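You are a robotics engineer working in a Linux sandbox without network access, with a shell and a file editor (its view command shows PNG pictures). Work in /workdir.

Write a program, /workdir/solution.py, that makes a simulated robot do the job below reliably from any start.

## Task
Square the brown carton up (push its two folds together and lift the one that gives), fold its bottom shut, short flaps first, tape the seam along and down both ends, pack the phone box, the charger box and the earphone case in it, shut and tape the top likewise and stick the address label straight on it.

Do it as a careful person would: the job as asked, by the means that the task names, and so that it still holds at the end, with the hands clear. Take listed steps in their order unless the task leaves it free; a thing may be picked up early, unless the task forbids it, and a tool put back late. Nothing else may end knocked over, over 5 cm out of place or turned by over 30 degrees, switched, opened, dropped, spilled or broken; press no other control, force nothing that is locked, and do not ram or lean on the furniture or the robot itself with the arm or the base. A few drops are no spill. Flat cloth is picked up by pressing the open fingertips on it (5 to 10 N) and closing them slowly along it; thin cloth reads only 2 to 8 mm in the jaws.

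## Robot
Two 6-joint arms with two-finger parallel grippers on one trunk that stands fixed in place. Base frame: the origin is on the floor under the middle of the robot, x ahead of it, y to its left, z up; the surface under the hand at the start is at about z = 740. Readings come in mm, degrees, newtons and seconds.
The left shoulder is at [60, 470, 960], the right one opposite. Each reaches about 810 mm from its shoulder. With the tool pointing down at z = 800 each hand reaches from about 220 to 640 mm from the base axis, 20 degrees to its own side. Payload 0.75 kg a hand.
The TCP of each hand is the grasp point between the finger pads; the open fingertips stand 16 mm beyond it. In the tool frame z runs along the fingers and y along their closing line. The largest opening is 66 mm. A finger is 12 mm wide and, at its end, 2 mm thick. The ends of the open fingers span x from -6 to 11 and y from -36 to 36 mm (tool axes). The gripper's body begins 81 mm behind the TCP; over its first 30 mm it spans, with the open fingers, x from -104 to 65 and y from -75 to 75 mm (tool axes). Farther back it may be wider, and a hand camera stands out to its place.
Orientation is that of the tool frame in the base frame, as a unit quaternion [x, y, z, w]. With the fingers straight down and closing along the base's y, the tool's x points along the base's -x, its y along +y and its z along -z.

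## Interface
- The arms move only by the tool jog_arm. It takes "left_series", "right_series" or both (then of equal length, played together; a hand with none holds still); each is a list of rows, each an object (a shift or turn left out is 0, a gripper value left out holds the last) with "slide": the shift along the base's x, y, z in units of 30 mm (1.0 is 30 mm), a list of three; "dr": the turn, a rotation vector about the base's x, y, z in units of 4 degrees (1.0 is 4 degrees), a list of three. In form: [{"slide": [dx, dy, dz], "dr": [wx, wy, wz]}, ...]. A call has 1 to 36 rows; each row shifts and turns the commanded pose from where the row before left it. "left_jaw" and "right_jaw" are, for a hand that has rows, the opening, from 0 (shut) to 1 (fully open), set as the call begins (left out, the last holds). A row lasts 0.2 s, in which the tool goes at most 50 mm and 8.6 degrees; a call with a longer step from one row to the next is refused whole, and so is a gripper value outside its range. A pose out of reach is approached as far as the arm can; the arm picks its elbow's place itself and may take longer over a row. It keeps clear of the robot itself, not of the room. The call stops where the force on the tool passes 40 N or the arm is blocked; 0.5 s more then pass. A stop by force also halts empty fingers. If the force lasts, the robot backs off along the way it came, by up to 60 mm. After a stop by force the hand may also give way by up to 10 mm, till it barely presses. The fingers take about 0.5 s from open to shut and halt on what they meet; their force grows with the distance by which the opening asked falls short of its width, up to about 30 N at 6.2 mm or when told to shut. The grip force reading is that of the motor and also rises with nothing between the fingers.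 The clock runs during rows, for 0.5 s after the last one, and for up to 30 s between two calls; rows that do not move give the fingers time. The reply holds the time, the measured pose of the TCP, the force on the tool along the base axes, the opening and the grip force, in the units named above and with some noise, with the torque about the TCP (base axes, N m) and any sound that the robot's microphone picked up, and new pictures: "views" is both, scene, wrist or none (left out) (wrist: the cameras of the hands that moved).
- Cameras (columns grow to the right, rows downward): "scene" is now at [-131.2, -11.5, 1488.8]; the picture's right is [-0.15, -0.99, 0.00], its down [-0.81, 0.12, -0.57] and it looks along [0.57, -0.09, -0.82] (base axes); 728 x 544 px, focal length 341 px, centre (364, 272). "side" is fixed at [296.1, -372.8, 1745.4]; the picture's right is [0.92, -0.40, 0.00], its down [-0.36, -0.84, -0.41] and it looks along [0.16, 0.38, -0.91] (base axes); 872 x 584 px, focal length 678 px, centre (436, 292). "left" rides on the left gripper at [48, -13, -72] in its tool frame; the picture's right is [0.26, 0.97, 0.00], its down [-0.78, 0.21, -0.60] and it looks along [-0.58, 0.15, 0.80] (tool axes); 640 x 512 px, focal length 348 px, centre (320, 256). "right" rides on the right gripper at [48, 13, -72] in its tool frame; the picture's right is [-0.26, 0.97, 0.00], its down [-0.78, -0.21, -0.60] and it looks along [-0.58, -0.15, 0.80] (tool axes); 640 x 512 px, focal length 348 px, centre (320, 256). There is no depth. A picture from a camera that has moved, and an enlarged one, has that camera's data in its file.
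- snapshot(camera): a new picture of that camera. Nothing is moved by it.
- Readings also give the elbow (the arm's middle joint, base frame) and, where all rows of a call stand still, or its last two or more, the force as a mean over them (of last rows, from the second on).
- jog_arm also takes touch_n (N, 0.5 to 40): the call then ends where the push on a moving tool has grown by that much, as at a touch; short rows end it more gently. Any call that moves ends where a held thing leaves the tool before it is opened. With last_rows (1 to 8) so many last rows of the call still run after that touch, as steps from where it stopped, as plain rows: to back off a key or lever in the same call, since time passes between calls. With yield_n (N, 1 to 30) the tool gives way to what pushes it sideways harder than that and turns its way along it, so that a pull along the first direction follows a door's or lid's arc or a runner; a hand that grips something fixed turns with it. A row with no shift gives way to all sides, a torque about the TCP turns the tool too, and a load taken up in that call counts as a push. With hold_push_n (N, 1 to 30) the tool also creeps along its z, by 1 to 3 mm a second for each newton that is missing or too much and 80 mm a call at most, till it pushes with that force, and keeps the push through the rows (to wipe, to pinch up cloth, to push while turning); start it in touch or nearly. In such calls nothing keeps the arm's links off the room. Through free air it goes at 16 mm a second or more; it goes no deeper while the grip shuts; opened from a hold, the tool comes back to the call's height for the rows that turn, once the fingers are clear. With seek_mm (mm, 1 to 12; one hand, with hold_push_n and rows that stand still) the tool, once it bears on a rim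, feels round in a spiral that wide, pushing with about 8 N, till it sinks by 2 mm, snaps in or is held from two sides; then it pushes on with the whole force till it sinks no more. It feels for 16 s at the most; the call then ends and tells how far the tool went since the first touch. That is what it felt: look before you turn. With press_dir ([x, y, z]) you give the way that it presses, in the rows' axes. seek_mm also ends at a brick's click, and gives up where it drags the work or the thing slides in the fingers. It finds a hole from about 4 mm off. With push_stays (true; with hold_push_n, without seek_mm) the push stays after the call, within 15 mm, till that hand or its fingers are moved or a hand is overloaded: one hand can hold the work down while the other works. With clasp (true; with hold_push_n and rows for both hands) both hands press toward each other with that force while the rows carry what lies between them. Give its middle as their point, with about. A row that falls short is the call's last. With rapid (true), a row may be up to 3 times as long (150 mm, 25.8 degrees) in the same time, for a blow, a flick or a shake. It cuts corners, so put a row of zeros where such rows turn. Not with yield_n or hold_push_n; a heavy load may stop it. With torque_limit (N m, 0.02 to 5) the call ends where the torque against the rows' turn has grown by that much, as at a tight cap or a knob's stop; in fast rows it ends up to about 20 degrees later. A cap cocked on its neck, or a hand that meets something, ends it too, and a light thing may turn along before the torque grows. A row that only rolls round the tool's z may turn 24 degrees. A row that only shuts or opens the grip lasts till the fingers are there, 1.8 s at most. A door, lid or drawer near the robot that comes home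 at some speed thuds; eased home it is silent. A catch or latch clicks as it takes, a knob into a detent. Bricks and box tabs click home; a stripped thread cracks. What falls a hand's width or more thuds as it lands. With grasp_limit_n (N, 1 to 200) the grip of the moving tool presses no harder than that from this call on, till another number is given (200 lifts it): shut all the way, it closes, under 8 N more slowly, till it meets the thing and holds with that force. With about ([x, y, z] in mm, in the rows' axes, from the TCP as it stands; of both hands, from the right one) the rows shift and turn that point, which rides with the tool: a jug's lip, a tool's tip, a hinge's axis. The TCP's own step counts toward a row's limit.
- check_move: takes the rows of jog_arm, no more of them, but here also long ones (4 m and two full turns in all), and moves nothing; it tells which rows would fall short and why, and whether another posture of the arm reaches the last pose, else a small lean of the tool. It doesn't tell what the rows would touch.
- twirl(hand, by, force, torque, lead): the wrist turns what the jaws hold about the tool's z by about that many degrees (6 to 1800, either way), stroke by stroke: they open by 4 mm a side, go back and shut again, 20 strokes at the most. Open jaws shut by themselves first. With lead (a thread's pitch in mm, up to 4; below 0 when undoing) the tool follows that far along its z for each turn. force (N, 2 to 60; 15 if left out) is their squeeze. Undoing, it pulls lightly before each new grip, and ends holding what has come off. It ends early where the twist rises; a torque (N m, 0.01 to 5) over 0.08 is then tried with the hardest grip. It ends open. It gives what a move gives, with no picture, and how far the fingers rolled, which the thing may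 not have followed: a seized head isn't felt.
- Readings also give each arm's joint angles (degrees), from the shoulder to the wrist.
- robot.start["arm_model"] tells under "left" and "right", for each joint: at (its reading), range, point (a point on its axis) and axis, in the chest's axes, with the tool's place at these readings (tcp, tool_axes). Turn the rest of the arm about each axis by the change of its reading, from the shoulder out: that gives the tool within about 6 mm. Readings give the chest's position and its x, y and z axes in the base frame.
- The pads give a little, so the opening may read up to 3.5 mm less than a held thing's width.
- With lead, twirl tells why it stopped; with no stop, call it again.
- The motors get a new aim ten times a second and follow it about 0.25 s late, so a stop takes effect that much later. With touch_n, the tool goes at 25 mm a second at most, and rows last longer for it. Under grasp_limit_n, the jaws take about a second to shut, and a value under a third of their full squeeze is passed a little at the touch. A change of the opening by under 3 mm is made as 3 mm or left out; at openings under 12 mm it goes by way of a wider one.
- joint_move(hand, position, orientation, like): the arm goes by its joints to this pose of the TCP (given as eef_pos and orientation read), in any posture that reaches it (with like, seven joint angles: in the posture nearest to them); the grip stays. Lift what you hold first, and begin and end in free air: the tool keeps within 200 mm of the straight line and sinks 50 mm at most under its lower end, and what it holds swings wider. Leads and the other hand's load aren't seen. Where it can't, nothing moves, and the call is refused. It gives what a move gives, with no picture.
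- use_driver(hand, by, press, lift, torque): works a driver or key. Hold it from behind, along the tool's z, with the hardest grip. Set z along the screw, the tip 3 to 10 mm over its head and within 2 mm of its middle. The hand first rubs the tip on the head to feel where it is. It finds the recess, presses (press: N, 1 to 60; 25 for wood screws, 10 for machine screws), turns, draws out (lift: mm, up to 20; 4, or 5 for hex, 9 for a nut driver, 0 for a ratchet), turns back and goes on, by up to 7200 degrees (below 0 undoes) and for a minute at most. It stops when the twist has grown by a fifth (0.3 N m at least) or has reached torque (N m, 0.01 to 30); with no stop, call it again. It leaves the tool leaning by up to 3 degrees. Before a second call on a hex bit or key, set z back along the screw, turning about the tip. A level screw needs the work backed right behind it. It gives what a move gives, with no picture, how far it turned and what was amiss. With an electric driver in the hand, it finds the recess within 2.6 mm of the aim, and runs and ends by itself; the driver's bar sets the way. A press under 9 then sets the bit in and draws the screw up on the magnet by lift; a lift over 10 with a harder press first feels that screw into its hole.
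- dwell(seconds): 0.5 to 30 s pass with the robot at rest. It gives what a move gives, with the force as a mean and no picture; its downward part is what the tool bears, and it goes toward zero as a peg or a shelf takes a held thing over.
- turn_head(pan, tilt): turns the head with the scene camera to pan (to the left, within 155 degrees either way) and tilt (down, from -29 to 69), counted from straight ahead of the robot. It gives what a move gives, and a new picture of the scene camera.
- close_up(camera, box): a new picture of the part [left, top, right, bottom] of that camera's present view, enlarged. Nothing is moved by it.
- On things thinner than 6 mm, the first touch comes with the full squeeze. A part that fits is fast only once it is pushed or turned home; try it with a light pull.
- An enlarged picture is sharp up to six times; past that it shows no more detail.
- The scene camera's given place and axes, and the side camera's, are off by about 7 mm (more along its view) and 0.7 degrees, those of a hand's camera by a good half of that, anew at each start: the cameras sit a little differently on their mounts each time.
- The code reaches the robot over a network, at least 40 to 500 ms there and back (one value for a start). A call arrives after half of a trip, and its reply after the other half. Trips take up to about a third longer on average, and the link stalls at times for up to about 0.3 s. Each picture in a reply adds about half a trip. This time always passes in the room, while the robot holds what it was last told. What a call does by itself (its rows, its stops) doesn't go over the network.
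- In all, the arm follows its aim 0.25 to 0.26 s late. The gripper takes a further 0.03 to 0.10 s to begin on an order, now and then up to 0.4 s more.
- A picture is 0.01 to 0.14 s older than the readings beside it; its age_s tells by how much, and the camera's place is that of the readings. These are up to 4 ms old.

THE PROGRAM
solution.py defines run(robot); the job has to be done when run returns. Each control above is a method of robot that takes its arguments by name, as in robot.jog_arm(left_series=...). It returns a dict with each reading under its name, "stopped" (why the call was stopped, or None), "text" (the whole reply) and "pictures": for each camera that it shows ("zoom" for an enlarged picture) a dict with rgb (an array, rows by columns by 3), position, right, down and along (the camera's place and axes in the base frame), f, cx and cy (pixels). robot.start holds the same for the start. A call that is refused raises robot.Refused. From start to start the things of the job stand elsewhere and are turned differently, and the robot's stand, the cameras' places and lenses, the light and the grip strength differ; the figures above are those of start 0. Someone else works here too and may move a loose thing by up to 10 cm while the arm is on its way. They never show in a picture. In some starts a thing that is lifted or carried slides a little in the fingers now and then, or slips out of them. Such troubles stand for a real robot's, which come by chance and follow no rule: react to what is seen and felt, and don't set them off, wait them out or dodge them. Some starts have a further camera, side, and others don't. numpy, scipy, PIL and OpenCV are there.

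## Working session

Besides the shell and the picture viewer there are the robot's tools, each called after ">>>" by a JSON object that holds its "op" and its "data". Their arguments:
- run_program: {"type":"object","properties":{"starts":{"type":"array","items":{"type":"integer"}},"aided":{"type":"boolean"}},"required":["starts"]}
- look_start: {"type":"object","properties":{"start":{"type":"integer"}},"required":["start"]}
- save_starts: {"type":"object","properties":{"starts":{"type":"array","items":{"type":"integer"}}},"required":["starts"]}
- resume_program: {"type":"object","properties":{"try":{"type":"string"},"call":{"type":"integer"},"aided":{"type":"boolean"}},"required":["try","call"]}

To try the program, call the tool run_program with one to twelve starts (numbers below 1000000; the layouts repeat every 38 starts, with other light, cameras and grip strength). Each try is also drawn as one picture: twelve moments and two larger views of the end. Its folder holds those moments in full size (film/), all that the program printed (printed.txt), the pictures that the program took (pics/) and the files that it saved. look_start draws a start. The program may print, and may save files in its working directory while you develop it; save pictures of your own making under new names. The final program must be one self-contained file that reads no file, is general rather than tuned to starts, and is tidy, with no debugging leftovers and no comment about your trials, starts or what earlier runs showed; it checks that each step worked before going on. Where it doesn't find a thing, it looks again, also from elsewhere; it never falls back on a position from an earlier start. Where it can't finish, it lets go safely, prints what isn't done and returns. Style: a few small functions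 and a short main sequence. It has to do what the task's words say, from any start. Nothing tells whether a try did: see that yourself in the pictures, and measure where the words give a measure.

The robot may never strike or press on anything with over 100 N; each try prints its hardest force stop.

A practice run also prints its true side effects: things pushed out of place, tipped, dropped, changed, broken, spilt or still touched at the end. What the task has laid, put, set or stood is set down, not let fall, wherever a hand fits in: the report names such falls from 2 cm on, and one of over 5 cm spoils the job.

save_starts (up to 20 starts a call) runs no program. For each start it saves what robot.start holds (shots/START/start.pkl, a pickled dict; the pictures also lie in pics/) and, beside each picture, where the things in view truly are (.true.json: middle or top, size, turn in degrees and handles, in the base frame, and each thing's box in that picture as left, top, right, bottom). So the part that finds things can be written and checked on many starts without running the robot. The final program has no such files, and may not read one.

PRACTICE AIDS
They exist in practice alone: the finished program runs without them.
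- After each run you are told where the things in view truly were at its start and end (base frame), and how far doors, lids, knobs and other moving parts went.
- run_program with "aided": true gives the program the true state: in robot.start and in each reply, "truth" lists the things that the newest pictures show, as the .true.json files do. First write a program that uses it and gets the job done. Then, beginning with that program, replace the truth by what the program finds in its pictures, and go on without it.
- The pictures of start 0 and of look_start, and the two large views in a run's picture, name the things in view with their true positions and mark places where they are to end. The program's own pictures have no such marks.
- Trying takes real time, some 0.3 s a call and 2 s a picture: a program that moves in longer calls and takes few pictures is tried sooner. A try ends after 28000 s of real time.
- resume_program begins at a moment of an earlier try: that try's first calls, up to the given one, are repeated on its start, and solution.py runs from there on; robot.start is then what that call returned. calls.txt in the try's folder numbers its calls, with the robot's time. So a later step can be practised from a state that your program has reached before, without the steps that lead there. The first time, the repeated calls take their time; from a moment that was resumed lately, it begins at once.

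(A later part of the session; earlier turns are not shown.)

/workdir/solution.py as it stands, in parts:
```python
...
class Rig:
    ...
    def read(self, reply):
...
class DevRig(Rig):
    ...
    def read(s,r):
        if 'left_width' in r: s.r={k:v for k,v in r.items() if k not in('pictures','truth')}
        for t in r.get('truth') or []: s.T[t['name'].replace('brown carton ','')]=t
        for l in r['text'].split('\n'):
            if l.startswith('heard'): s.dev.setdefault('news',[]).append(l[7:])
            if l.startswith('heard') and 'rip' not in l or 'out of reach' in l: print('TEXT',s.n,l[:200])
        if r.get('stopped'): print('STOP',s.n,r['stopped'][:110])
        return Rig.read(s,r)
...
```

>>> {"op": "resume_program", "data": {"try": "160_start243", "call": 134, "aided": true}}

```text
start 243: the program ran to its end; ended at 337 s after 23 calls; force stops 2, the hardest at 50 N; side effects: none; picture: runs/161_start243/film.png
truly, at the start (base frame, mm): phone box middle [309.0, 155.0, 757.0], turned -82.0 degrees; brown carton inside top [460.0, -73.0, 818.0], turned -155.0 degrees; charger box middle [494.0, 137.0, 757.0], turned 31.0 degrees; earphone case middle [297.0, 31.0, 752.0], turned 95.0 degrees; address label middle [590.0, 89.0, 815.0], turned -87.0 degrees; brown carton back wall middle [342.0, -174.0, 751.0], turned to 178.0 degrees (shut 90.0, open 0.0); brown carton back bottom flap middle [305.0, -96.0, 751.0], turned to 0.0 degrees (shut 90.0, open 0.0); brown carton back top flap middle [378.0, -253.0, 751.0], turned to 0.0 degrees (shut 90.0, open 0.0); brown carton front bottom flap middle [441.0, -33.0, 742.0], turned to 0.0 degrees (shut 90.0, open 0.0); brown carton left wall middle [509.0, -96.0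, 748.0], turned to 2.0 degrees (shut 90.0, open 0.0); brown carton left bottom flap middle [475.0, -21.0, 748.0], turned to 0.0 degrees (shut 90.0, open 0.0); brown carton front top flap middle [514.0, -189.0, 742.0], turned to 0.0 degrees (shut 90.0, open 0.0); yellow banana plug middle [347.0, 533.0, 746.0], turned 0.0 degrees; yellow banana plug middle [303.0, 533.0, 746.0], turned 0.0 degrees; white usb plug middle [408.0, 531.0, 744.0], turned 0.0 degrees; brown carton left top flap middle [544.0, -171.0, 748.0], turned to 0.0 degrees (shut 90.0, open 0.0)
truly, at the end (base frame, mm): brown carton middle [373.0, -42.0, 742.0], turned -94.0 degrees; phone box middle [298.0, 162.0, 757.0], turned -90.0 degrees; brown carton inside top [331.0, -39.0, 818.0], turned -94.0 degrees; charger box middle [502.0, 172.0, 757.0], turned 30.0 degrees; earphone case middle [366.0, 170.0, 752.0], turned -180.0 degrees; address label middle [590.0, 89.0, 815.0], turned -87.0 degrees; brown carton left wall middle [376.0, -7.0, 748.0], turned to 2.0 degrees (shut 90.0, open 0.0); brown carton right wall middle [360.0, -227.0, 744.0], turned to 2.0 degrees (shut 90.0, open 0.0); brown carton left bottom flap middle [293.0, -1.0, 748.0], turned to 0.4 degrees (shut 90.0, open 0.0); brown carton left top flap middle [458.0, -13.0, 748.0], turned to 0.0 degrees (shut 90.0, open 0.0); brown carton right bottom flap middle [278.0, -221.0, 744.0], turned to -0.0 degrees (shut 90.0, open 0.0); brown carton right top flap middle [442.0, -233.0, 744.0], turned to -0.1 degrees (shut 90.0, open 0.0); brown carton back wall middle [362.0, -192.0, 751.0], turned to 178.0 degrees (shut 90.0, open 0.0); brown carton front bottom flap middle [287.0, -36.0, 742.0], turned to -0.0 degrees (shut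 90.0, open 0.0); brown carton back bottom flap middle [276.0, -186.0, 751.0], turned to 0.0 degrees (shut 90.0, open 0.0); brown carton front top flap middle [459.0, -48.0, 742.0], turned to 0.0 degrees (shut 90.0, open 0.0)
truly, parts that move: brown carton back wall turns from 90 (shut) to 0 (open) degrees: 178 at the start, 178 to 178 on the way, 178 at the end; brown carton back bottom flap turns from 90 (shut) to 0 (open) degrees: 0 at the start, 0 to 0 on the way, 0 at the end; brown carton back top flap turns from 90 (shut) to 0 (open) degrees: 0 at the start, 0 to 0.6 on the way, 0.5 at the end; brown carton front bottom flap turns from 90 (shut) to 0 (open) degrees: 0 at the start, 0 to 0 on the way, -0 at the end; brown carton left wall turns from 90 (shut) to 0 (open) degrees: 2 at the start, 2 to 2 on the way, 2 at the end; brown carton left bottom flap turns from 90 (shut) to 0 (open) degrees: 0 at the start, 0 to 0.4 on the way, 0.4 at the end; brown carton front top flap turns from 90 (shut) to 0 (open) degrees: 0 at the start, 0 to 0 on the way, 0 at the end; brown carton left top flap turns from 90 (shut) to 0 (open) degrees: 0 at the start, 0 to 0 on the way, 0 at the end
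STOP 0 stopped in row 8 (right hand): the force on the tool passed its limit at 45 N (the readings are from after the
140 aim left [3 -5 5] [-1 -1 -1]
141 aim right [4 -1 -5] [-1 0 0]
142 box [533 -172] 174 1 [-3 0 2 -1] 11 e [165 -56] 88 th 2 [-3 0 2 -1]
142 loose [[367 -151 740] [0 1 0] 2]
STOP 157 stopped in row 6 (right hand): the force on the tool passed its limit at 50 N (the readings are from after the
FAIL 157 Trouble('stopped in row 6 (right hand): the force on the tool passed its limit at 50 N (the readings are from after the  move:344 < squeeze_open:1348 < square_up:1409
  157 end l [385 81 740] lag [0 0 0] [-3 4 5] 0 r [355 -318 745] lag [0 0 0] [-3 -1 3] 29
```

```bash
cd /workdir && cp tmp/solution_159.py solution.py && diff -r src src_159 && wc -l solution.py && python3 -c "import ast;ast.parse(open('solution.py').read());print('ok')" && ls src
```

```text
2574 solution.py
ok
ORDER
core.py
find.py
flaps.py
flip.py
goods.py
job.py
label.py
scene.py
sight.py
square.py
tape.py
```

```bash
cd /workdir && wc -l src/*.py && cat src/core.py
```

```text
   444 src/core.py
   274 src/find.py
   242 src/flaps.py
    31 src/flip.py
   257 src/goods.py
    68 src/job.py
   107 src/label.py
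   248 src/scene.py
   263 src/sight.py
   183 src/square.py
   439 src/tape.py
  2556 total
"""Squares a flat carton up, tapes its bottom, packs it, tapes its top and labels it.

The arms and cameras are first calibrated against each other from pictures. Things are found by matching their edges in
the pictures, and every step ends with a look at what it did. The main sequence is STEPS and run(), at the end.
Lengths are in mm, angles in degrees and forces in N.
"""
import math
from collections import namedtuple
from contextlib import suppress
from functools import cache, cached_property, lru_cache, partial
from itertools import combinations, islice, product

import cv2
import numpy as np
from scipy.spatial.transform import Rotation

X, Y, Z = np.eye(3)
ZERO = np.zeros(3)
TABLE = 740.0


class Trouble(Exception):
    """A step did not work out."""


class Dropped(Trouble):
    """What a hand held has slipped out of it."""


# ---------------------------------------------------------------- geometry

# A place, an orientation, and the force that the hand is to exert there.
Pose = namedtuple('Pose', 'p R force', defaults=(ZERO,))
# A block on the table: the middle of its base, the way of its length, and its length, width and height.
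Thing = namedtuple('Thing', 'centre along size')


def vec(*values):
    return np.array(values, float)


def norm(v):
    return math.hypot(*v)


def cross(a, b):
    return vec(a[1] * b[2] - a[2] * b[1], a[2] * b[0] - a[0] * b[2], a[0] * b[1] - a[1] * b[0])


def unit(v):
    return np.asarray(v, float) / norm(v)


def sin(degrees):
    return math.sin(math.radians(degrees))


def cos(degrees):
    return math.cos(math.radians(degrees))


def wrap(degrees, period=360):
    return (degrees + period / 2) % period - period / 2


def level(yaw):
    """The horizontal direction with this yaw."""
    return vec(cos(yaw), sin(yaw), 0)


def compass(count):
    """Horizontal directions all round."""
    angles = (np.arange(count) + 0.5) * 2 * math.pi / count
    return np.c_[np.cos(angles), np.sin(angles), 0 * angles]


def yaw_of(v):
    return math.degrees(math.atan2(v[1], v[0]))


def at_height(p, z):
    return vec(p[0], p[1], z)


def rotation(degrees):
    return cv2.Rodrigues(np.radians(degrees))[0]


def turn(axis, degrees):
    return rotation(unit(axis) * degrees)


def turn_between(a, b):
    """Rotation vector in degrees that takes orientation a to b."""
    return np.degrees(Rotation.from_matrix(b @ a.T).as_rotvec())


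def frame(z, x=None, y=None):
    """The orientation with this z axis whose x or y axis is nearest to the one given."""
    z = unit(z)
    x = unit(cross(cross(z, x) if y is None else y, z))
    return np.c_[x, cross(z, x), z]


def blend(a, b, s):
    return Pose(a.p + s * (b.p - a.p), rotation(turn_between(a.R, b.R) * s) @ a.R, a.force + s * (b.force - a.force))


def shifted(pose, shift, force=ZERO):
    return Pose(pose.p + shift, pose.R, force)


def distances(points, thing):
    """How far points are from a thing."""
    local = (points - thing.centre) @ np.c_[thing.along, cross(Z, thing.along), Z]
    beyond = np.c_[np.abs(local[:, :2]) - np.divide(thing.size[:2], 2), local[:, 2] - thing.size[2]]
    return np.linalg.norm(np.maximum(beyond, 0), axis=1) + np.minimum(beyond.max(1), 0)


# ---------------------------------------------------------------- arms

SHOULDER = vec(60, -470, 960)       # of the right arm; the left one is its mirror image
UPPER_ARM, FOREARM, HAND, ELBOW_SET = 305.9, 300.0, 200.0, 11.31
JOINT_LOW = vec(-173, -102, 28, -176, 4, -176)      # the wrist is never taken through its stretched posture
JOINT_HIGH = vec(173, 68, 176, 176, 124, 176)
STIFFNESS = vec(1.5, 3.8, 3.4, 0.9, 1.8, 0.17) * 1000       # N mm per degree
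FRICTION = vec(0.1, 0.62, 0.45, 0.2, 0.26, 0.2)             # degrees by which a moving joint trails
SAG = 7.6                                                   # N of its own weight that the arm does not make up for
FINGERTIPS = Pose(vec(0, 0, 16), np.eye(3))
# The hand as groups of balls (x, y, z in the tool frame, and radius): rail and wrist, camera, bracket; and one shut finger.
HAND_PARTS = [np.array([(x, y, -85, 16) for x in (-7, 7) for y in (-62, -31, 0, 31, 62)]
                       + [(0, 0, -122, 28), (0, 0, -160, 36), (0, 0, -200, 34)]),
              np.array([(54, 0, -82, 22), (25, 0, -95, 14)]),
              np.array([(-90, -10, -117, 24), (-90, 10, -117, 24), (-45, 0, -112, 24)])]
FINGER_BALLS = np.array([(x * (0.35 * back + 1), 0.34 * back, 16 - back, 3 + back / 25)
                         for back in (2, 20, 40, 64) for x in (-1, 0, 1)])


class Arm:
    """Kinematics of one arm, and the aims that make its soft joints follow a path and press as asked.

    Poses are those of the working frame: the fingertips, or the part of a held thing that does the work.
    """

    def __init__(self, name):
        self.name = name
        self.side = 1 if name == 'left' else -1
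        self.mirror = np.diag([1.0, -self.side, 1.0])
        self.camera = Camera(name, self)
        self.work, self.load, self.cargo = FINGERTIPS, 0.0, []
        self.force = ZERO
        self.offsets = np.zeros(6)      # true joint angles less their readings
        self.way = np.zeros(6)
        self.leads = np.array([-FRICTION, FRICTION])
        self.joints = self.goal = self.aim = self.width = self.droop = self.adrift = None

    def tcp(self, q):
        upper, fore = 90 - q[1] - ELBOW_SET, 90 - q[1] - q[2]
        wrist = (level(q[0]) * (UPPER_ARM * cos(upper) + FOREARM * cos(fore))
                 + Z * (UPPER_ARM * sin(upper) + FOREARM * sin(fore)))
        T = rotation(Z * q[0]) @ rotation(Y * -fore) @ rotation(X * q[3]) @ rotation(Y * q[4]) @ rotation(X * q[5])
        R = np.c_[-T[:, 2], T[:, 1], T[:, 0]]
        return Pose(self.mirror @ (SHOULDER + wrist + HAND * R[:, 2]), self.mirror @ R @ self.mirror)

    def pose_at(self, q):
        p, R, _ = self.tcp(q)
        return Pose(p + R @ self.work.p, R @ self.work.R)

    @property
    def pose(self):
        """Where the working frame is."""
        return self.pose_at(self.joints)

    @property
    def target(self):
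        """Where the working frame was last sent."""
        return self.pose_at(self.goal)._replace(force=self.force)

    @property
    def busy(self):
        """Whether the hand holds something, or holds it down."""
        return bool(self.load) or self.force.any()

    def hold(self, pose, weight, cargo):
        """Makes the frame of a held thing, which is at this pose, the working frame; cargo is its balls in that frame."""
        p, R, _ = self.tcp(self.joints)
        self.work, self.load, self.cargo = Pose(R.T @ (pose.p - p), R.T @ pose.R), weight, cargo

    def holding_at(self, pose):
        """The working frame's pose when the fingertips are at this one."""
        return Pose(pose.p + pose.R @ (self.work.p - FINGERTIPS.p), pose.R @ self.work.R)

    def release(self):
        self.work, self.load, self.cargo = FINGERTIPS, 0.0, []

    def posture(self, pose):
        """The joint angles that put the working frame at this pose; None if there are none."""
        R = pose.R @ self.work.R.T
        wrist = self.mirror @ (pose.p - R @ self.work.p - HAND * R[:, 2]) - SHOULDER
        span, out = norm(wrist), norm(wrist[:2])
        if not 60 < span < UPPER_ARM + FOREARM:
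            return None
        upper = math.atan2(wrist[2], out) + math.acos((UPPER_ARM ** 2 + span ** 2 - FOREARM ** 2) / (2 * UPPER_ARM * span))
        fore = math.degrees(math.atan2(wrist[2] - UPPER_ARM * math.sin(upper), out - UPPER_ARM * math.cos(upper)))
        q1, q2 = yaw_of(wrist), 90 - math.degrees(upper) - ELBOW_SET
        R = self.mirror @ R @ self.mirror
        T = rotation(Y * fore) @ rotation(Z * -q1) @ np.c_[R[:, 2], R[:, 1], -R[:, 0]]
        q = vec(q1, q2, 90 - fore - q2, yaw_of((-T[2, 0], T[1, 0])), math.degrees(math.acos(np.clip(T[0, 0], -1, 1))),
                yaw_of((T[0, 2], T[0, 1])))
        return q if np.all(q - self.offsets > JOINT_LOW) and np.all(q - self.offsets < JOINT_HIGH) else None

    def solve(self, pose, near=None):
        q = self.posture(pose)
        if q is None or near is not None and np.abs(q - near).max() > 50:
            raise Trouble(f'the {self.name} hand cannot reach {np.round(pose.p)}')
        return q

    def reaches(self, pose):
        """Whether the arm gets there with its elbow well bent and its wrist off its limits."""
        q = self.posture(pose)
        return q is not None and q[2] > 48 and q[4] > 13 and np.abs(q[[3, 5]]).max() < 162

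    def homeward(self, point):
        """The horizontal direction from a point to the shoulder."""
        return unit(at_height(self.mirror @ SHOULDER - point, 0))

    def raised(self, pose, height):
        """A pose this far above another, tipped toward the shoulder if it can't be reached otherwise."""
        axis = cross(Z, self.homeward(pose.p))
        poses = [Pose(pose.p + height * Z, turn(axis, lean) @ pose.R) for lean in range(0, 45, 4)]
        return next(filter(self.reaches, poses), poses[0])

    def hand_balls(self, pose, opening):
        """The groups of balls (middles, radii) that make up the hand at this pose, with its fingers that far apart."""
        fingers = [(FINGER_BALLS + (0, opening / 2, 0, 0)) * (1, side, 1, 1) for side in (-1, 1)]
        return [(pose.p + (part[:, :3] - self.work.p) @ self.work.R @ pose.R.T, part[:, 3]) for part in HAND_PARTS + fingers]

    def clearance(self, pose, things, opening):
        """The least room between things and the hand with what it holds."""
        cargo = [([pose.p + pose.R @ middle], [radius]) for middle, radius in self.cargo]
        middles, radii = map(np.concatenate, zip(*self.hand_balls(pose, opening), *cargo))
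        return min([(distances(middles, thing) - radii).min() for thing in things], default=math.inf)

    def limbs(self):
        """The arm as it stands, in groups of balls whose hulls hold it."""
        q, hand = self.joints, self.hand_balls(self.pose, self.width)
        elbow = self.mirror @ (SHOULDER + UPPER_ARM * (level(q[0]) * sin(q[1] + ELBOW_SET) + Z * cos(q[1] + ELBOW_SET)))
        return [(middles, radii + 3) for middles, radii in hand] + [(np.array([hand[0][0][-1], elbow]), vec(38, 55)),
                                                                   (np.array([elbow, self.mirror @ SHOULDER]), vec(55, 55))]

    def levers(self, q, point):
        """Shift in mm, per radian of each joint, of a point fixed in the tool frame."""
        places = [self.tcp(q + 0.01 * step) for step in np.vstack([np.zeros(6), np.eye(6)])]
        places = np.array([p + R @ point for p, R, _ in places])
        return (places[1:] - places[0]) / math.radians(0.01)

    def lead_to(self, q, force):
        """The aim for the next row: ahead of q by what friction, weight and the wanted force take up."""
        step = q - self.goal
        self.way = np.clip(self.way + step / 0.08, -1, 1)
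        self.goal, self.force = q, force
        torque = self.levers(q, vec(0, 0, -0.7 * HAND))[:, 2] * SAG
        if self.load or force.any():
            torque += self.levers(q, self.work.p) @ force + self.levers(q, self.work.p / 2)[:, 2] * self.load
        return self.tcp(q - self.offsets + (self.leads * [1 - self.way, 1 + self.way]).sum(0) / 2 + torque / STIFFNESS)

    def learn(self):
        """Takes from what the joints are off by, in free air, how far ahead their aims have to be."""
        error = self.goal - self.joints
        self.leads = self.leads + error * np.array([self.way < -0.5, self.way > 0.5])
        self.leads = np.clip(self.leads, -3 * FRICTION - 0.5, 3 * FRICTION + 0.5)
        self.way = np.where(np.abs(error) > 0.1, np.sign(error), self.way)

    def set_offsets(self, offsets):
        self.joints, self.goal = self.joints + offsets - self.offsets, self.goal + offsets - self.offsets
        self.offsets = offsets

    def lag(self):
        """How far the working frame is short of where it was sent."""
        return self.target.p - self.pose.p


def row_count(a, b, mm, degrees):
    return max(1, math.ceil(max(norm(b.p - a.p) / mm, norm(turn_between(a.R, b.R)) / degrees,
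                                norm(b.force - a.force) / 3) - 1e-6))


class Rig:
    """The robot, with moves along poses for one arm or both."""

    def __init__(self, robot):
        self.robot = robot
        self.left, self.right = self.arms = Arm('left'), Arm('right')
        self.head = Camera('scene')
        self.heard = []
        self.scene = Scene()
        self.read(robot.start)
        for arm in self.arms:
            self.restart(arm)
            arm.aim = Pose(arm.aim.p, frame(-Z, y=Y))

    def read(self, reply):
        for arm in self.arms:
            if arm.name + '_width' in reply:
                arm.joints = np.delete(vec(*reply[arm.name + '_joint angles']), 2) + arm.offsets
                arm.width = reply[arm.name + '_width']
        for line in reply['text'].split('\n'):
            if line.startswith('heard:'):
                self.heard += line[6:].replace(',', ' ').split()
        return reply

    def call(self, control, **arguments):
        try:
            return self.read(getattr(self.robot, control)(**arguments))
        except self.robot.Refused as refusal:
            raise Trouble(f'{control} was refused: {refusal}')

    @staticmethod
    def restart(arm):
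        """At the start and after a stop, the controller aims a little above where the arm is."""
        arm.goal, arm.aim, arm.force = arm.joints, shifted(arm.tcp(arm.joints - arm.offsets), 8 * Z), ZERO
        arm.way, arm.adrift = np.zeros(6), True

    def find_aim(self, arm):
        """Tells where the controller aims: coming home from the same side, the arm always rests equally far off that."""
        self.play({arm: [(arm.goal - back, ZERO) for back in (2, 4, 6, 4, 2, 1, 0, 0)]})
        rest = arm.tcp(arm.joints - arm.offsets)
        arm.droop = arm.droop or Pose(rest.p - arm.aim.p, rest.R @ arm.aim.R.T); pr(self.n,'aim',arm.name,rest.p-arm.droop.p-arm.aim.p,turn_between(arm.aim.R,arm.droop.R.T@rest.R))
        arm.aim, arm.adrift = Pose(rest.p - arm.droop.p, arm.droop.R.T @ rest.R), False

    def move(self, paths, speed=25, jaws=None, rest=0, **options):
        """Takes the arms along their paths, {arm: pose or poses}, in step; speed is in mm a row."""
        paths = {arm: [path] if isinstance(path, Pose) else list(path) for arm, path in paths.items()}
        here = {arm: arm.target for arm in paths}
        tracks = {arm: [(arm.goal, arm.force)] for arm in paths}
        for i in range(max(map(len, paths.values()))):
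            there = {arm: path[min(i, len(path) - 1)] for arm, path in paths.items()}
            rows = max(row_count(here[arm], there[arm], speed, min(6, 2 + speed / 5)) for arm in paths)
            for arm, track in tracks.items():
                for row in range(1, rows + 1):
                    pose = blend(here[arm], there[arm], row / rows)
                    track.append((arm.solve(pose, near=track[-1][0]), pose.force))
            here = there
        self.play({arm: track[1:] + track[-1:] * rest for arm, track in tracks.items()}, jaws, **options)

    def route(self, arm, pose, opening):
        """Joint angles, a row apart, on the lowest way to a pose that keeps the hand off the obstacles."""
        def room(q):
            return arm.clearance(arm.pose_at(q), obstacles, opening)

        end, obstacles, routes = arm.solve(pose), self.scene.obstacles(), []
        for height in (0, 40, 80, 130, 190):
            try:
                stops = [arm.goal] + [arm.solve(arm.raised(arm.pose_at(q), height)) for q in (arm.goal, end) if height] + [end]
            except Trouble:
                break
            route = [a + (b - a) * s for a, b in zip(stops, stops[1:])
                     for s in np.linspace(0, 1, 2 + int(np.abs((b - a) / vec(4, 4, 4, 7, 7, 8)).max()))[1:]]
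            routes.append((min(map(room, route)), route))
            if routes[-1][0] > min(25, room(arm.goal) - 2, room(end) - 2):
                break
        return max(routes, key=lambda route: route[0])[1]

    def swing(self, poses, jaws=None):
        """Takes the arms through free air to their poses, {arm: pose}."""
        routes = {arm: self.route(arm, pose, max(arm.width, (jaws or {}).get(arm, 0))) for arm, pose in poses.items()}
        rows = max(map(len, routes.values()))
        self.play({arm: [(route[min(row, len(route) - 1)], ZERO) for row in range(rows)] for arm, route in routes.items()}, jaws)

    def play(self, tracks, jaws=None, **options):
        """Sends rows that lead the arms through their tracks of (joint angles, force)."""
        series = {arm: [] for arm in tracks}
        for steps in zip(*tracks.values()):
            aims = {arm: arm.lead_to(*step) for arm, step in zip(tracks, steps)}
            parts = max(row_count(arm.aim, aim, 48, 8.3) for arm, aim in aims.items())
            for arm, aim in aims.items():
                series[arm] += parts * [{'slide': list((aim.p - arm.aim.p) / 30 / parts),
                                         'dr': list(turn_between(arm.aim.R, aim.R) / 4 / parts)}]
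                arm.aim = aim
        options.update({arm.name + '_jaw': float(np.clip(mm / 66, 0, 1)) for arm, mm in (jaws or {}).items()})
        for first in range(0, max(map(len, series.values())), 36):
            reply = self.call('jog_arm', **{arm.name + '_series': rows[first:first + 36]
                                            for arm, rows in series.items()}, **options)
            emptied = [arm for arm in self.arms if arm.load and arm.width < 10]
            if reply['stopped'] or emptied or 'out of reach' in reply['text']:
                for arm in self.arms if reply['stopped'] else tracks:
                    self.restart(arm)
                if emptied or 'left the tool' in (reply['stopped'] or ''):
                    for arm in self.arms:
                        arm.release()
                    raise Dropped('something slipped out of a hand')
                raise Trouble(reply['stopped'] or 'an arm was in its own way or the other one\'s')

    def settle(self, *arms, within=1.5):
        """Corrects what the arms, in free air, are off by."""
        for _ in range(3):
            off = [arm for arm in arms if norm(arm.lag()) > within]
            if not off:
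                break
            for arm in off:
                arm.learn()
            self.play({arm: [(arm.goal, arm.force)] for arm in off})

    def reach(self, paths, **options):
        self.move(paths, **options)
        self.settle(*paths)

    def feel(self, ways, most=30):
        """Edges the arms on the way they came, {arm: direction}, until each is held up; tells whether all were."""
        trails = {arm: [arm.pose.p @ way] for arm, way in ways.items()}
        for _ in range(int(most / 3)):
            self.move({arm: shifted(arm.target, 3 * ways[arm], arm.force) for arm in trails})
            for arm, trail in list(trails.items()):
                trail.append(arm.pose.p @ ways[arm])
                if len(trail) > 2 and trail[-1] - trail[-3] < 2.2:
                    del trails[arm]
            if not trails:
                return True
        return False

    def grip(self, arm, opening, **options):
        """Sets the opening in mm and gives the fingers time."""
        self.play({arm: [(arm.goal, arm.force)] * 4}, {arm: opening}, **options)

    def retire(self, *arms):
        """Takes the hands that are not busy up and aside, out of the head's view of the table."""
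        homes = {arm: Pose(vec(280, 520 * arm.side, 1060), frame(-Z, x=-X)) for arm in arms or self.arms if not arm.busy}
        away = {arm: home for arm, home in homes.items() if norm(arm.target.p - home.p) > 5}
        if away:
            self.swing(away)
        for arm in homes:
            if arm.adrift:
                self.find_aim(arm)

    def wait(self, seconds):
        parts = math.ceil(seconds / 30)
        for _ in range(parts):
            self.call('dwell', seconds=seconds / parts)


def leaning(toward, lean, x=None, y=None):
    """Fingers down, with the hand tipped toward this horizontal direction."""
    return frame(-Z * cos(lean) - toward * sin(lean), x=x, y=y)
```

```bash
cd /workdir && cat src/square.py src/job.py
```

```text
# ---------------------------------------------------------------- squaring up

SEAM = level(137)       # how the seam runs while the carton is worked on
FLAT = 10               # up to this opening the carton counts as flat
FLAT_SIZE = (LONG + SHORT, WALL + 2 * FLAP)


def work_spot(scene):
    """Where the carton stands, within reach of both hands, while its bottom is shut."""
    return vec(max(372, scene.edge + 68), -106, TABLE)


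def packing_spot(scene):
    x = work_spot(scene)[0]
    return vec(x, -SHOULDER[1] - math.sqrt(638 ** 2 - (x - SHOULDER[0]) ** 2), TABLE)


def flat_goal(scene):
    """Where the flat carton is squared up: clear of the label feeder, and with room for a hand between it and the tape gun."""
    def merit(goal):
        return min(gap(Thing(goal, Y, FLAT_SIZE), scene.feeder), 42) - norm(goal - usual) / 6

    least = vec(scene.edge + 64, (scene.gun.p + scene.gun.R @ GUN_HANDLE)[1] + 340, TABLE)
    usual = np.maximum(vec(375, -190, TABLE), least)
    return max((np.maximum(usual - (x, y, 0), least) for x, y in product(range(0, 46, 9), range(0, 61, 10))), key=merit)


def ramp(x, *points):
    """Piecewise linear in x, through points given as x, y, x, y, ..."""
    return float(np.interp(x, points[::2], points[1::2]))


def in_step(moments):
    """A list of {arm: pose} as {arm: list of poses}."""
    return {arm: [moment[arm] for moment in moments] for arm in moments[0]}


def drag_paths(arm, stops):
    """The paths of a hand's fingertips on those points of the flat carton that it reaches at all stops."""
    paths = []
    for length, width in product(np.linspace(-160, 160, 9), np.linspace(-100, 100, 5)):
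        points = [centre + along * length + cross(along, Z) * width + 12 * Z for centre, along, _ in stops]
        home = arm.homeward(points[0])
        options = ([Pose(p, leaning(home, lean, x=home)) for p in points] for lean in (12, 25, 34, 41, 47))
        paths += islice((path for path in options if all(pose.p[0] > 290 and arm.reaches(pose) for pose in path)), 1)
    return paths


def flat_route(scene):
    """The flat carton step by step on the way to its goal, which bends toward the robot to get round the label feeder."""
    def route(bend):
        return [Thing(flat.centre + (goal - flat.centre) * s - bend * sin(180 * s) * X, level(90 - swing * (1 - s)), flat.size)
                for s in np.linspace(0, 1, 11)]

    def room(stops):
        return sum(min(gap(stop, scene.feeder[1:]), stop.centre[0] - scene.edge - 40, 18) for stop in stops)

    flat, goal = scene.carton, flat_goal(scene)
    swing = wrap(90 - yaw_of(flat.along))
    return route(max(range(0, 76, 15), key=lambda bend: room(route(bend)) - bend / 5))


def plan_drag(rig, route):
    """Paths for both hands that take the flat carton as far along its route as they can; else one for the right hand."""
    def merit(paths):
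        points = np.array([[pose.p for pose in path] for path in paths])
        apart = points[0] - points[-1]
        return min(norm(apart[0]), 300) - norm(points[:, 0].mean(0) - route[0].centre) - 1000 * (apart[:, 1].min() < 170)

    for arms, stops in product((rig.arms, [rig.right]), (route[::2], route[:8], route[:6], route[:4])):
        best = max(product(*(drag_paths(arm, stops) for arm in arms)), key=merit, default=None)
        if best and (len(arms) == 1 or merit(best) > 0):
            return dict(zip(arms, best))
    raise Trouble('the flat carton is out of reach')


def drag(rig, paths, press):
    """Slides a thing along the table under the fingertips."""
    rig.swing({arm: arm.raised(path[0], 100) for arm, path in paths.items()}, jaws={arm: 0 for arm in paths})
    rig.reach({arm: shifted(path[0], 12 * Z) for arm, path in paths.items()})
    rig.move({arm: shifted(path[0], ZERO, -press * Z) for arm, path in paths.items()}, speed=8)
    rig.move({arm: [shifted(b, ZERO, 1.6 * (b.p - a.p) / max(norm(b.p - a.p), 4) - press * Z) for a, b in zip(path, path[1:])]
              for arm, path in paths.items()}, speed=12)
    rig.move({arm: [path[-1], arm.raised(path[-1], 100)] for arm, path in paths.items()})


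def at_folds(rig, corner, along, angle=0.0, tilt=0.0, force=0.0, out=0.0, up=0.0):
    """Both hands at the folds of the tube that is open by angle and stands on its lower corner, tilted."""
    left = corner + LONG * (along * cos(tilt) + Z * sin(tilt))
    right = corner + SHORT * (Z * sin(angle - tilt) - along * cos(angle - tilt))
    push = force * unit(left - right)
    lean_left, lean_right = ramp(left[2] - TABLE, 5, 29, 45, 48), ramp(angle, 7, 28, 40, 40)
    return {rig.left: Pose(left + along * out + Z * up, leaning(along, lean_left, x=cross(Z, along)), -push * min(1, tilt / 4)),
            rig.right: Pose(right - along * (out + 5) + Z * (up + 3), leaning(-along, lean_right, x=-along), push)}


def squeeze_open(rig, tube):
    """Pushes the folds together, lifting the right one, until the tube is bent well past square."""
    def hands(*state, **offsets):
        poses = at_folds(rig, corner, along, *state, **offsets)
        return {arm: shifted(pose, errors[arm], pose.force) for arm, pose in poses.items()}

    (left, right), (corner, along, opening) = rig.arms, tube
    start, errors = opening if opening > FLAT else 0, dict.fromkeys(rig.arms, ZERO)
    rig.swing(hands(start, out=13, up=90), jaws={left: 0, right: 30})
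    rig.reach(hands(start, out=13, up=40))
    rig.move(hands(start, out=13, up=9), speed=15)
    if start:
        rig.feel({left: -Z})
        errors = {left: left.pose.p - hands()[left].p, right: 13 * along}
        rig.move({right: hands(start, 0, 3)[right]}, speed=5)
    else:
        rig.feel({left: -Z, right: -Z})
        hover = Pose(right.pose.p + 0.5 * Z, right.target.R)
        rig.move({right: [hover, shifted(hover, along * ((left.pose.p - hover.p) @ along - LONG - SHORT + 8))]}, speed=6)
        rig.move({right: Pose(right.pose.p, hover.R, 10 * along)}, speed=4)
        errors = {arm: arm.pose.p - pose.p for arm, pose in hands().items()}
        for angle, force in ((3, 13), (7, 14), (7, 26), (15, 15)):
            rig.move({right: hands(angle, 0, force)[right]}, speed=5)
    rig.move(in_step([hands(angle, ramp(angle, max(15, start), 0, 125, 35), ramp(angle, 30, 11, 60, 5))
                      for angle in (22, 30, 50, 70, 90, 110, 128) if angle > start]), speed=8)
    rig.wait(60)
    rig.move(in_step([hands(120, 22, 2), hands(108, 11), hands(92, 4), hands(85, 2, out=5)]), speed=8)
    rig.move(hands(90, out=40, up=40), speed=12)
    rig.move({arm: shifted(arm.target, vec(0, 50 * arm.side, 150)) for arm in rig.arms})


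def stand_on_top_flaps(rig, tube, spot):
    """Takes the lying tube by its upper bottom flap and stands it bottom up."""
    hand, along, away = rig.right, tube.along, cross(tube.along, Z)
    pinch = roof_of(tube) - away * (WALL / 2 + FLAP - 34)
    height = WALL + 2 * FLAP - 34

    def pitched(degrees):
        return frame(away * cos(degrees) - Z * sin(degrees), x=-along)

    R = pitched(28)
    before = Pose(pinch - 75 * R[:, 2], R)
    rig.swing({hand: shifted(before, 60 * Z)}, jaws={hand: 66})
    rig.reach({hand: before})
    rig.move({hand: Pose(pinch - 8 * Z, R)}, speed=15)
    rig.move({hand: Pose(pinch + 8 * Z, R)}, jaws={hand: 0}, speed=4, rest=2)
    hanging = vec(392, -110, TABLE + height + 30)
    rig.move({hand: [Pose(pinch + (hanging - pinch) * s + Z * 50 * sin(180 * s), pitched(28 + 62 * s))
                     for s in np.linspace(0.1, 1, 10)]}, speed=15)
    start, swing = hanging - away * SHORT / 2, wrap(yaw_of(-SEAM) - yaw_of(along))
    path = [Pose(start + (at_height(spot, start[2]) - start) * s + turn(Z, swing * s) @ away * (SHORT + CARD) / 2,
                 turn(Z, swing * s) @ pitched(90)) for s in np.linspace(0.1, 1, 10)]
    rig.reach({hand: path})
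    rig.move({hand: shifted(path[-1], -32 * Z, -Z)}, speed=6)
    rig.grip(hand, 40)
    rig.move({hand: shifted(path[-1], 60 * Z)}, speed=15)
    return Box(at_height(spot, TABLE + FLAP + WALL), SEAM, -6)


def line_flat_up(rig):
    """Brings the flat carton to where it is squared up."""
    goal = flat_goal(rig.scene)
    for press in (5, 7, 9, 11, 11, 11, 11):
        flat = rig.scene.carton
        if norm(flat.centre - goal) < 14 and abs(wrap(yaw_of(flat.along) - 90)) < 5:
            return
        drag(rig, plan_drag(rig, flat_route(rig.scene)), press)
        find_flat(rig)
    raise Trouble('the flat carton does not slide')


def square_up(rig):
    scene = rig.scene
    for _ in range(4):
        if scene.box or scene.tube.opening > 75:
            break
        for _ in range(2 if scene.tube.opening < FLAT else 0):
            clear_the_way(rig, zones_in_use(scene))
            line_flat_up(rig)
        squeeze_open(rig, scene.tube)
        find_tube(rig)
    else:
        raise Trouble('the carton does not open')
    if not scene.box:
        box = stand_on_top_flaps(rig, scene.tube, work_spot(scene))
        scene.carton = Thing(work_spot(scene), SEAM, (LONG + 40, SHORT + 60, WALL + 2 * FLAP))
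        find_box(rig, box, reach=60, swing=25)
# ---------------------------------------------------------------- the job

def let_go(rig):
    """Sets down what the hands still hold, and draws them back from what they touch."""
    for arm in rig.arms:
        with suppress(Trouble):
            if arm.load:
                rig.feel({arm: -Z}, most=arm.pose.p[2] - TABLE)
        arm.release()
        with suppress(Trouble):
            rig.move({arm: arm.pose}, jaws={arm: max(30, arm.width + 12)}, rest=3, grasp_limit_n=200)
            if arm.pose.p[2] < TABLE + 260:
                rig.move({arm: [arm.raised(backed_off(arm.pose, 30), 20), arm.raised(backed_off(arm.pose, 60), 70)]}, speed=15)
    with suppress(Trouble):
        rig.retire()


def find_carton(rig):
    scene = rig.scene
    if scene.box:
        find_box(rig, scene.box._replace(taped=False), *SIDES)
    elif scene.carton:
        find_loose_carton(rig)
        for name in STOWAGE:
            find(rig, name)


def look_again(rig):
    """Finds the carton after trouble, and brings the tape gun back if it was dropped."""
    find_carton(rig)
    if rig.scene.gun_home:
        bring_gun_home(rig)
        find_carton(rig)


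def attempt(rig, step):
    """Tells whether a step worked; after trouble it is taken up again from what is then seen."""
    for retry in range(4):
        try:
            if retry:
                look_again(rig)
            step(rig)
            return True
        except Exception as trouble:
            print(f'Trouble: {trouble}'); dev_trouble(rig,trouble)
            let_go(rig)
    return False


STEPS = {
    'calibrate the arms': calibrate,
    'find the things': survey,
    'square the carton up': square_up,
    'shut and tape its bottom': lambda rig: seal(rig, fold_bottom),
    'turn it over': turn_over,
    **{f'pack the {name}': partial(pack_good, name=name) for name in STOWAGE},
    'shut and tape its top': lambda rig: seal(rig, fold_top),
    'stick the label on': stick_label,
}


def run(robot):
    rig = Rig(robot)
    for done, step in enumerate(STEPS.values()):
        if not attempt(rig, step):
            print('Not done: ' + ', '.join(list(STEPS)[done:]))
            return
    print('The carton is packed, taped and labelled.')
```

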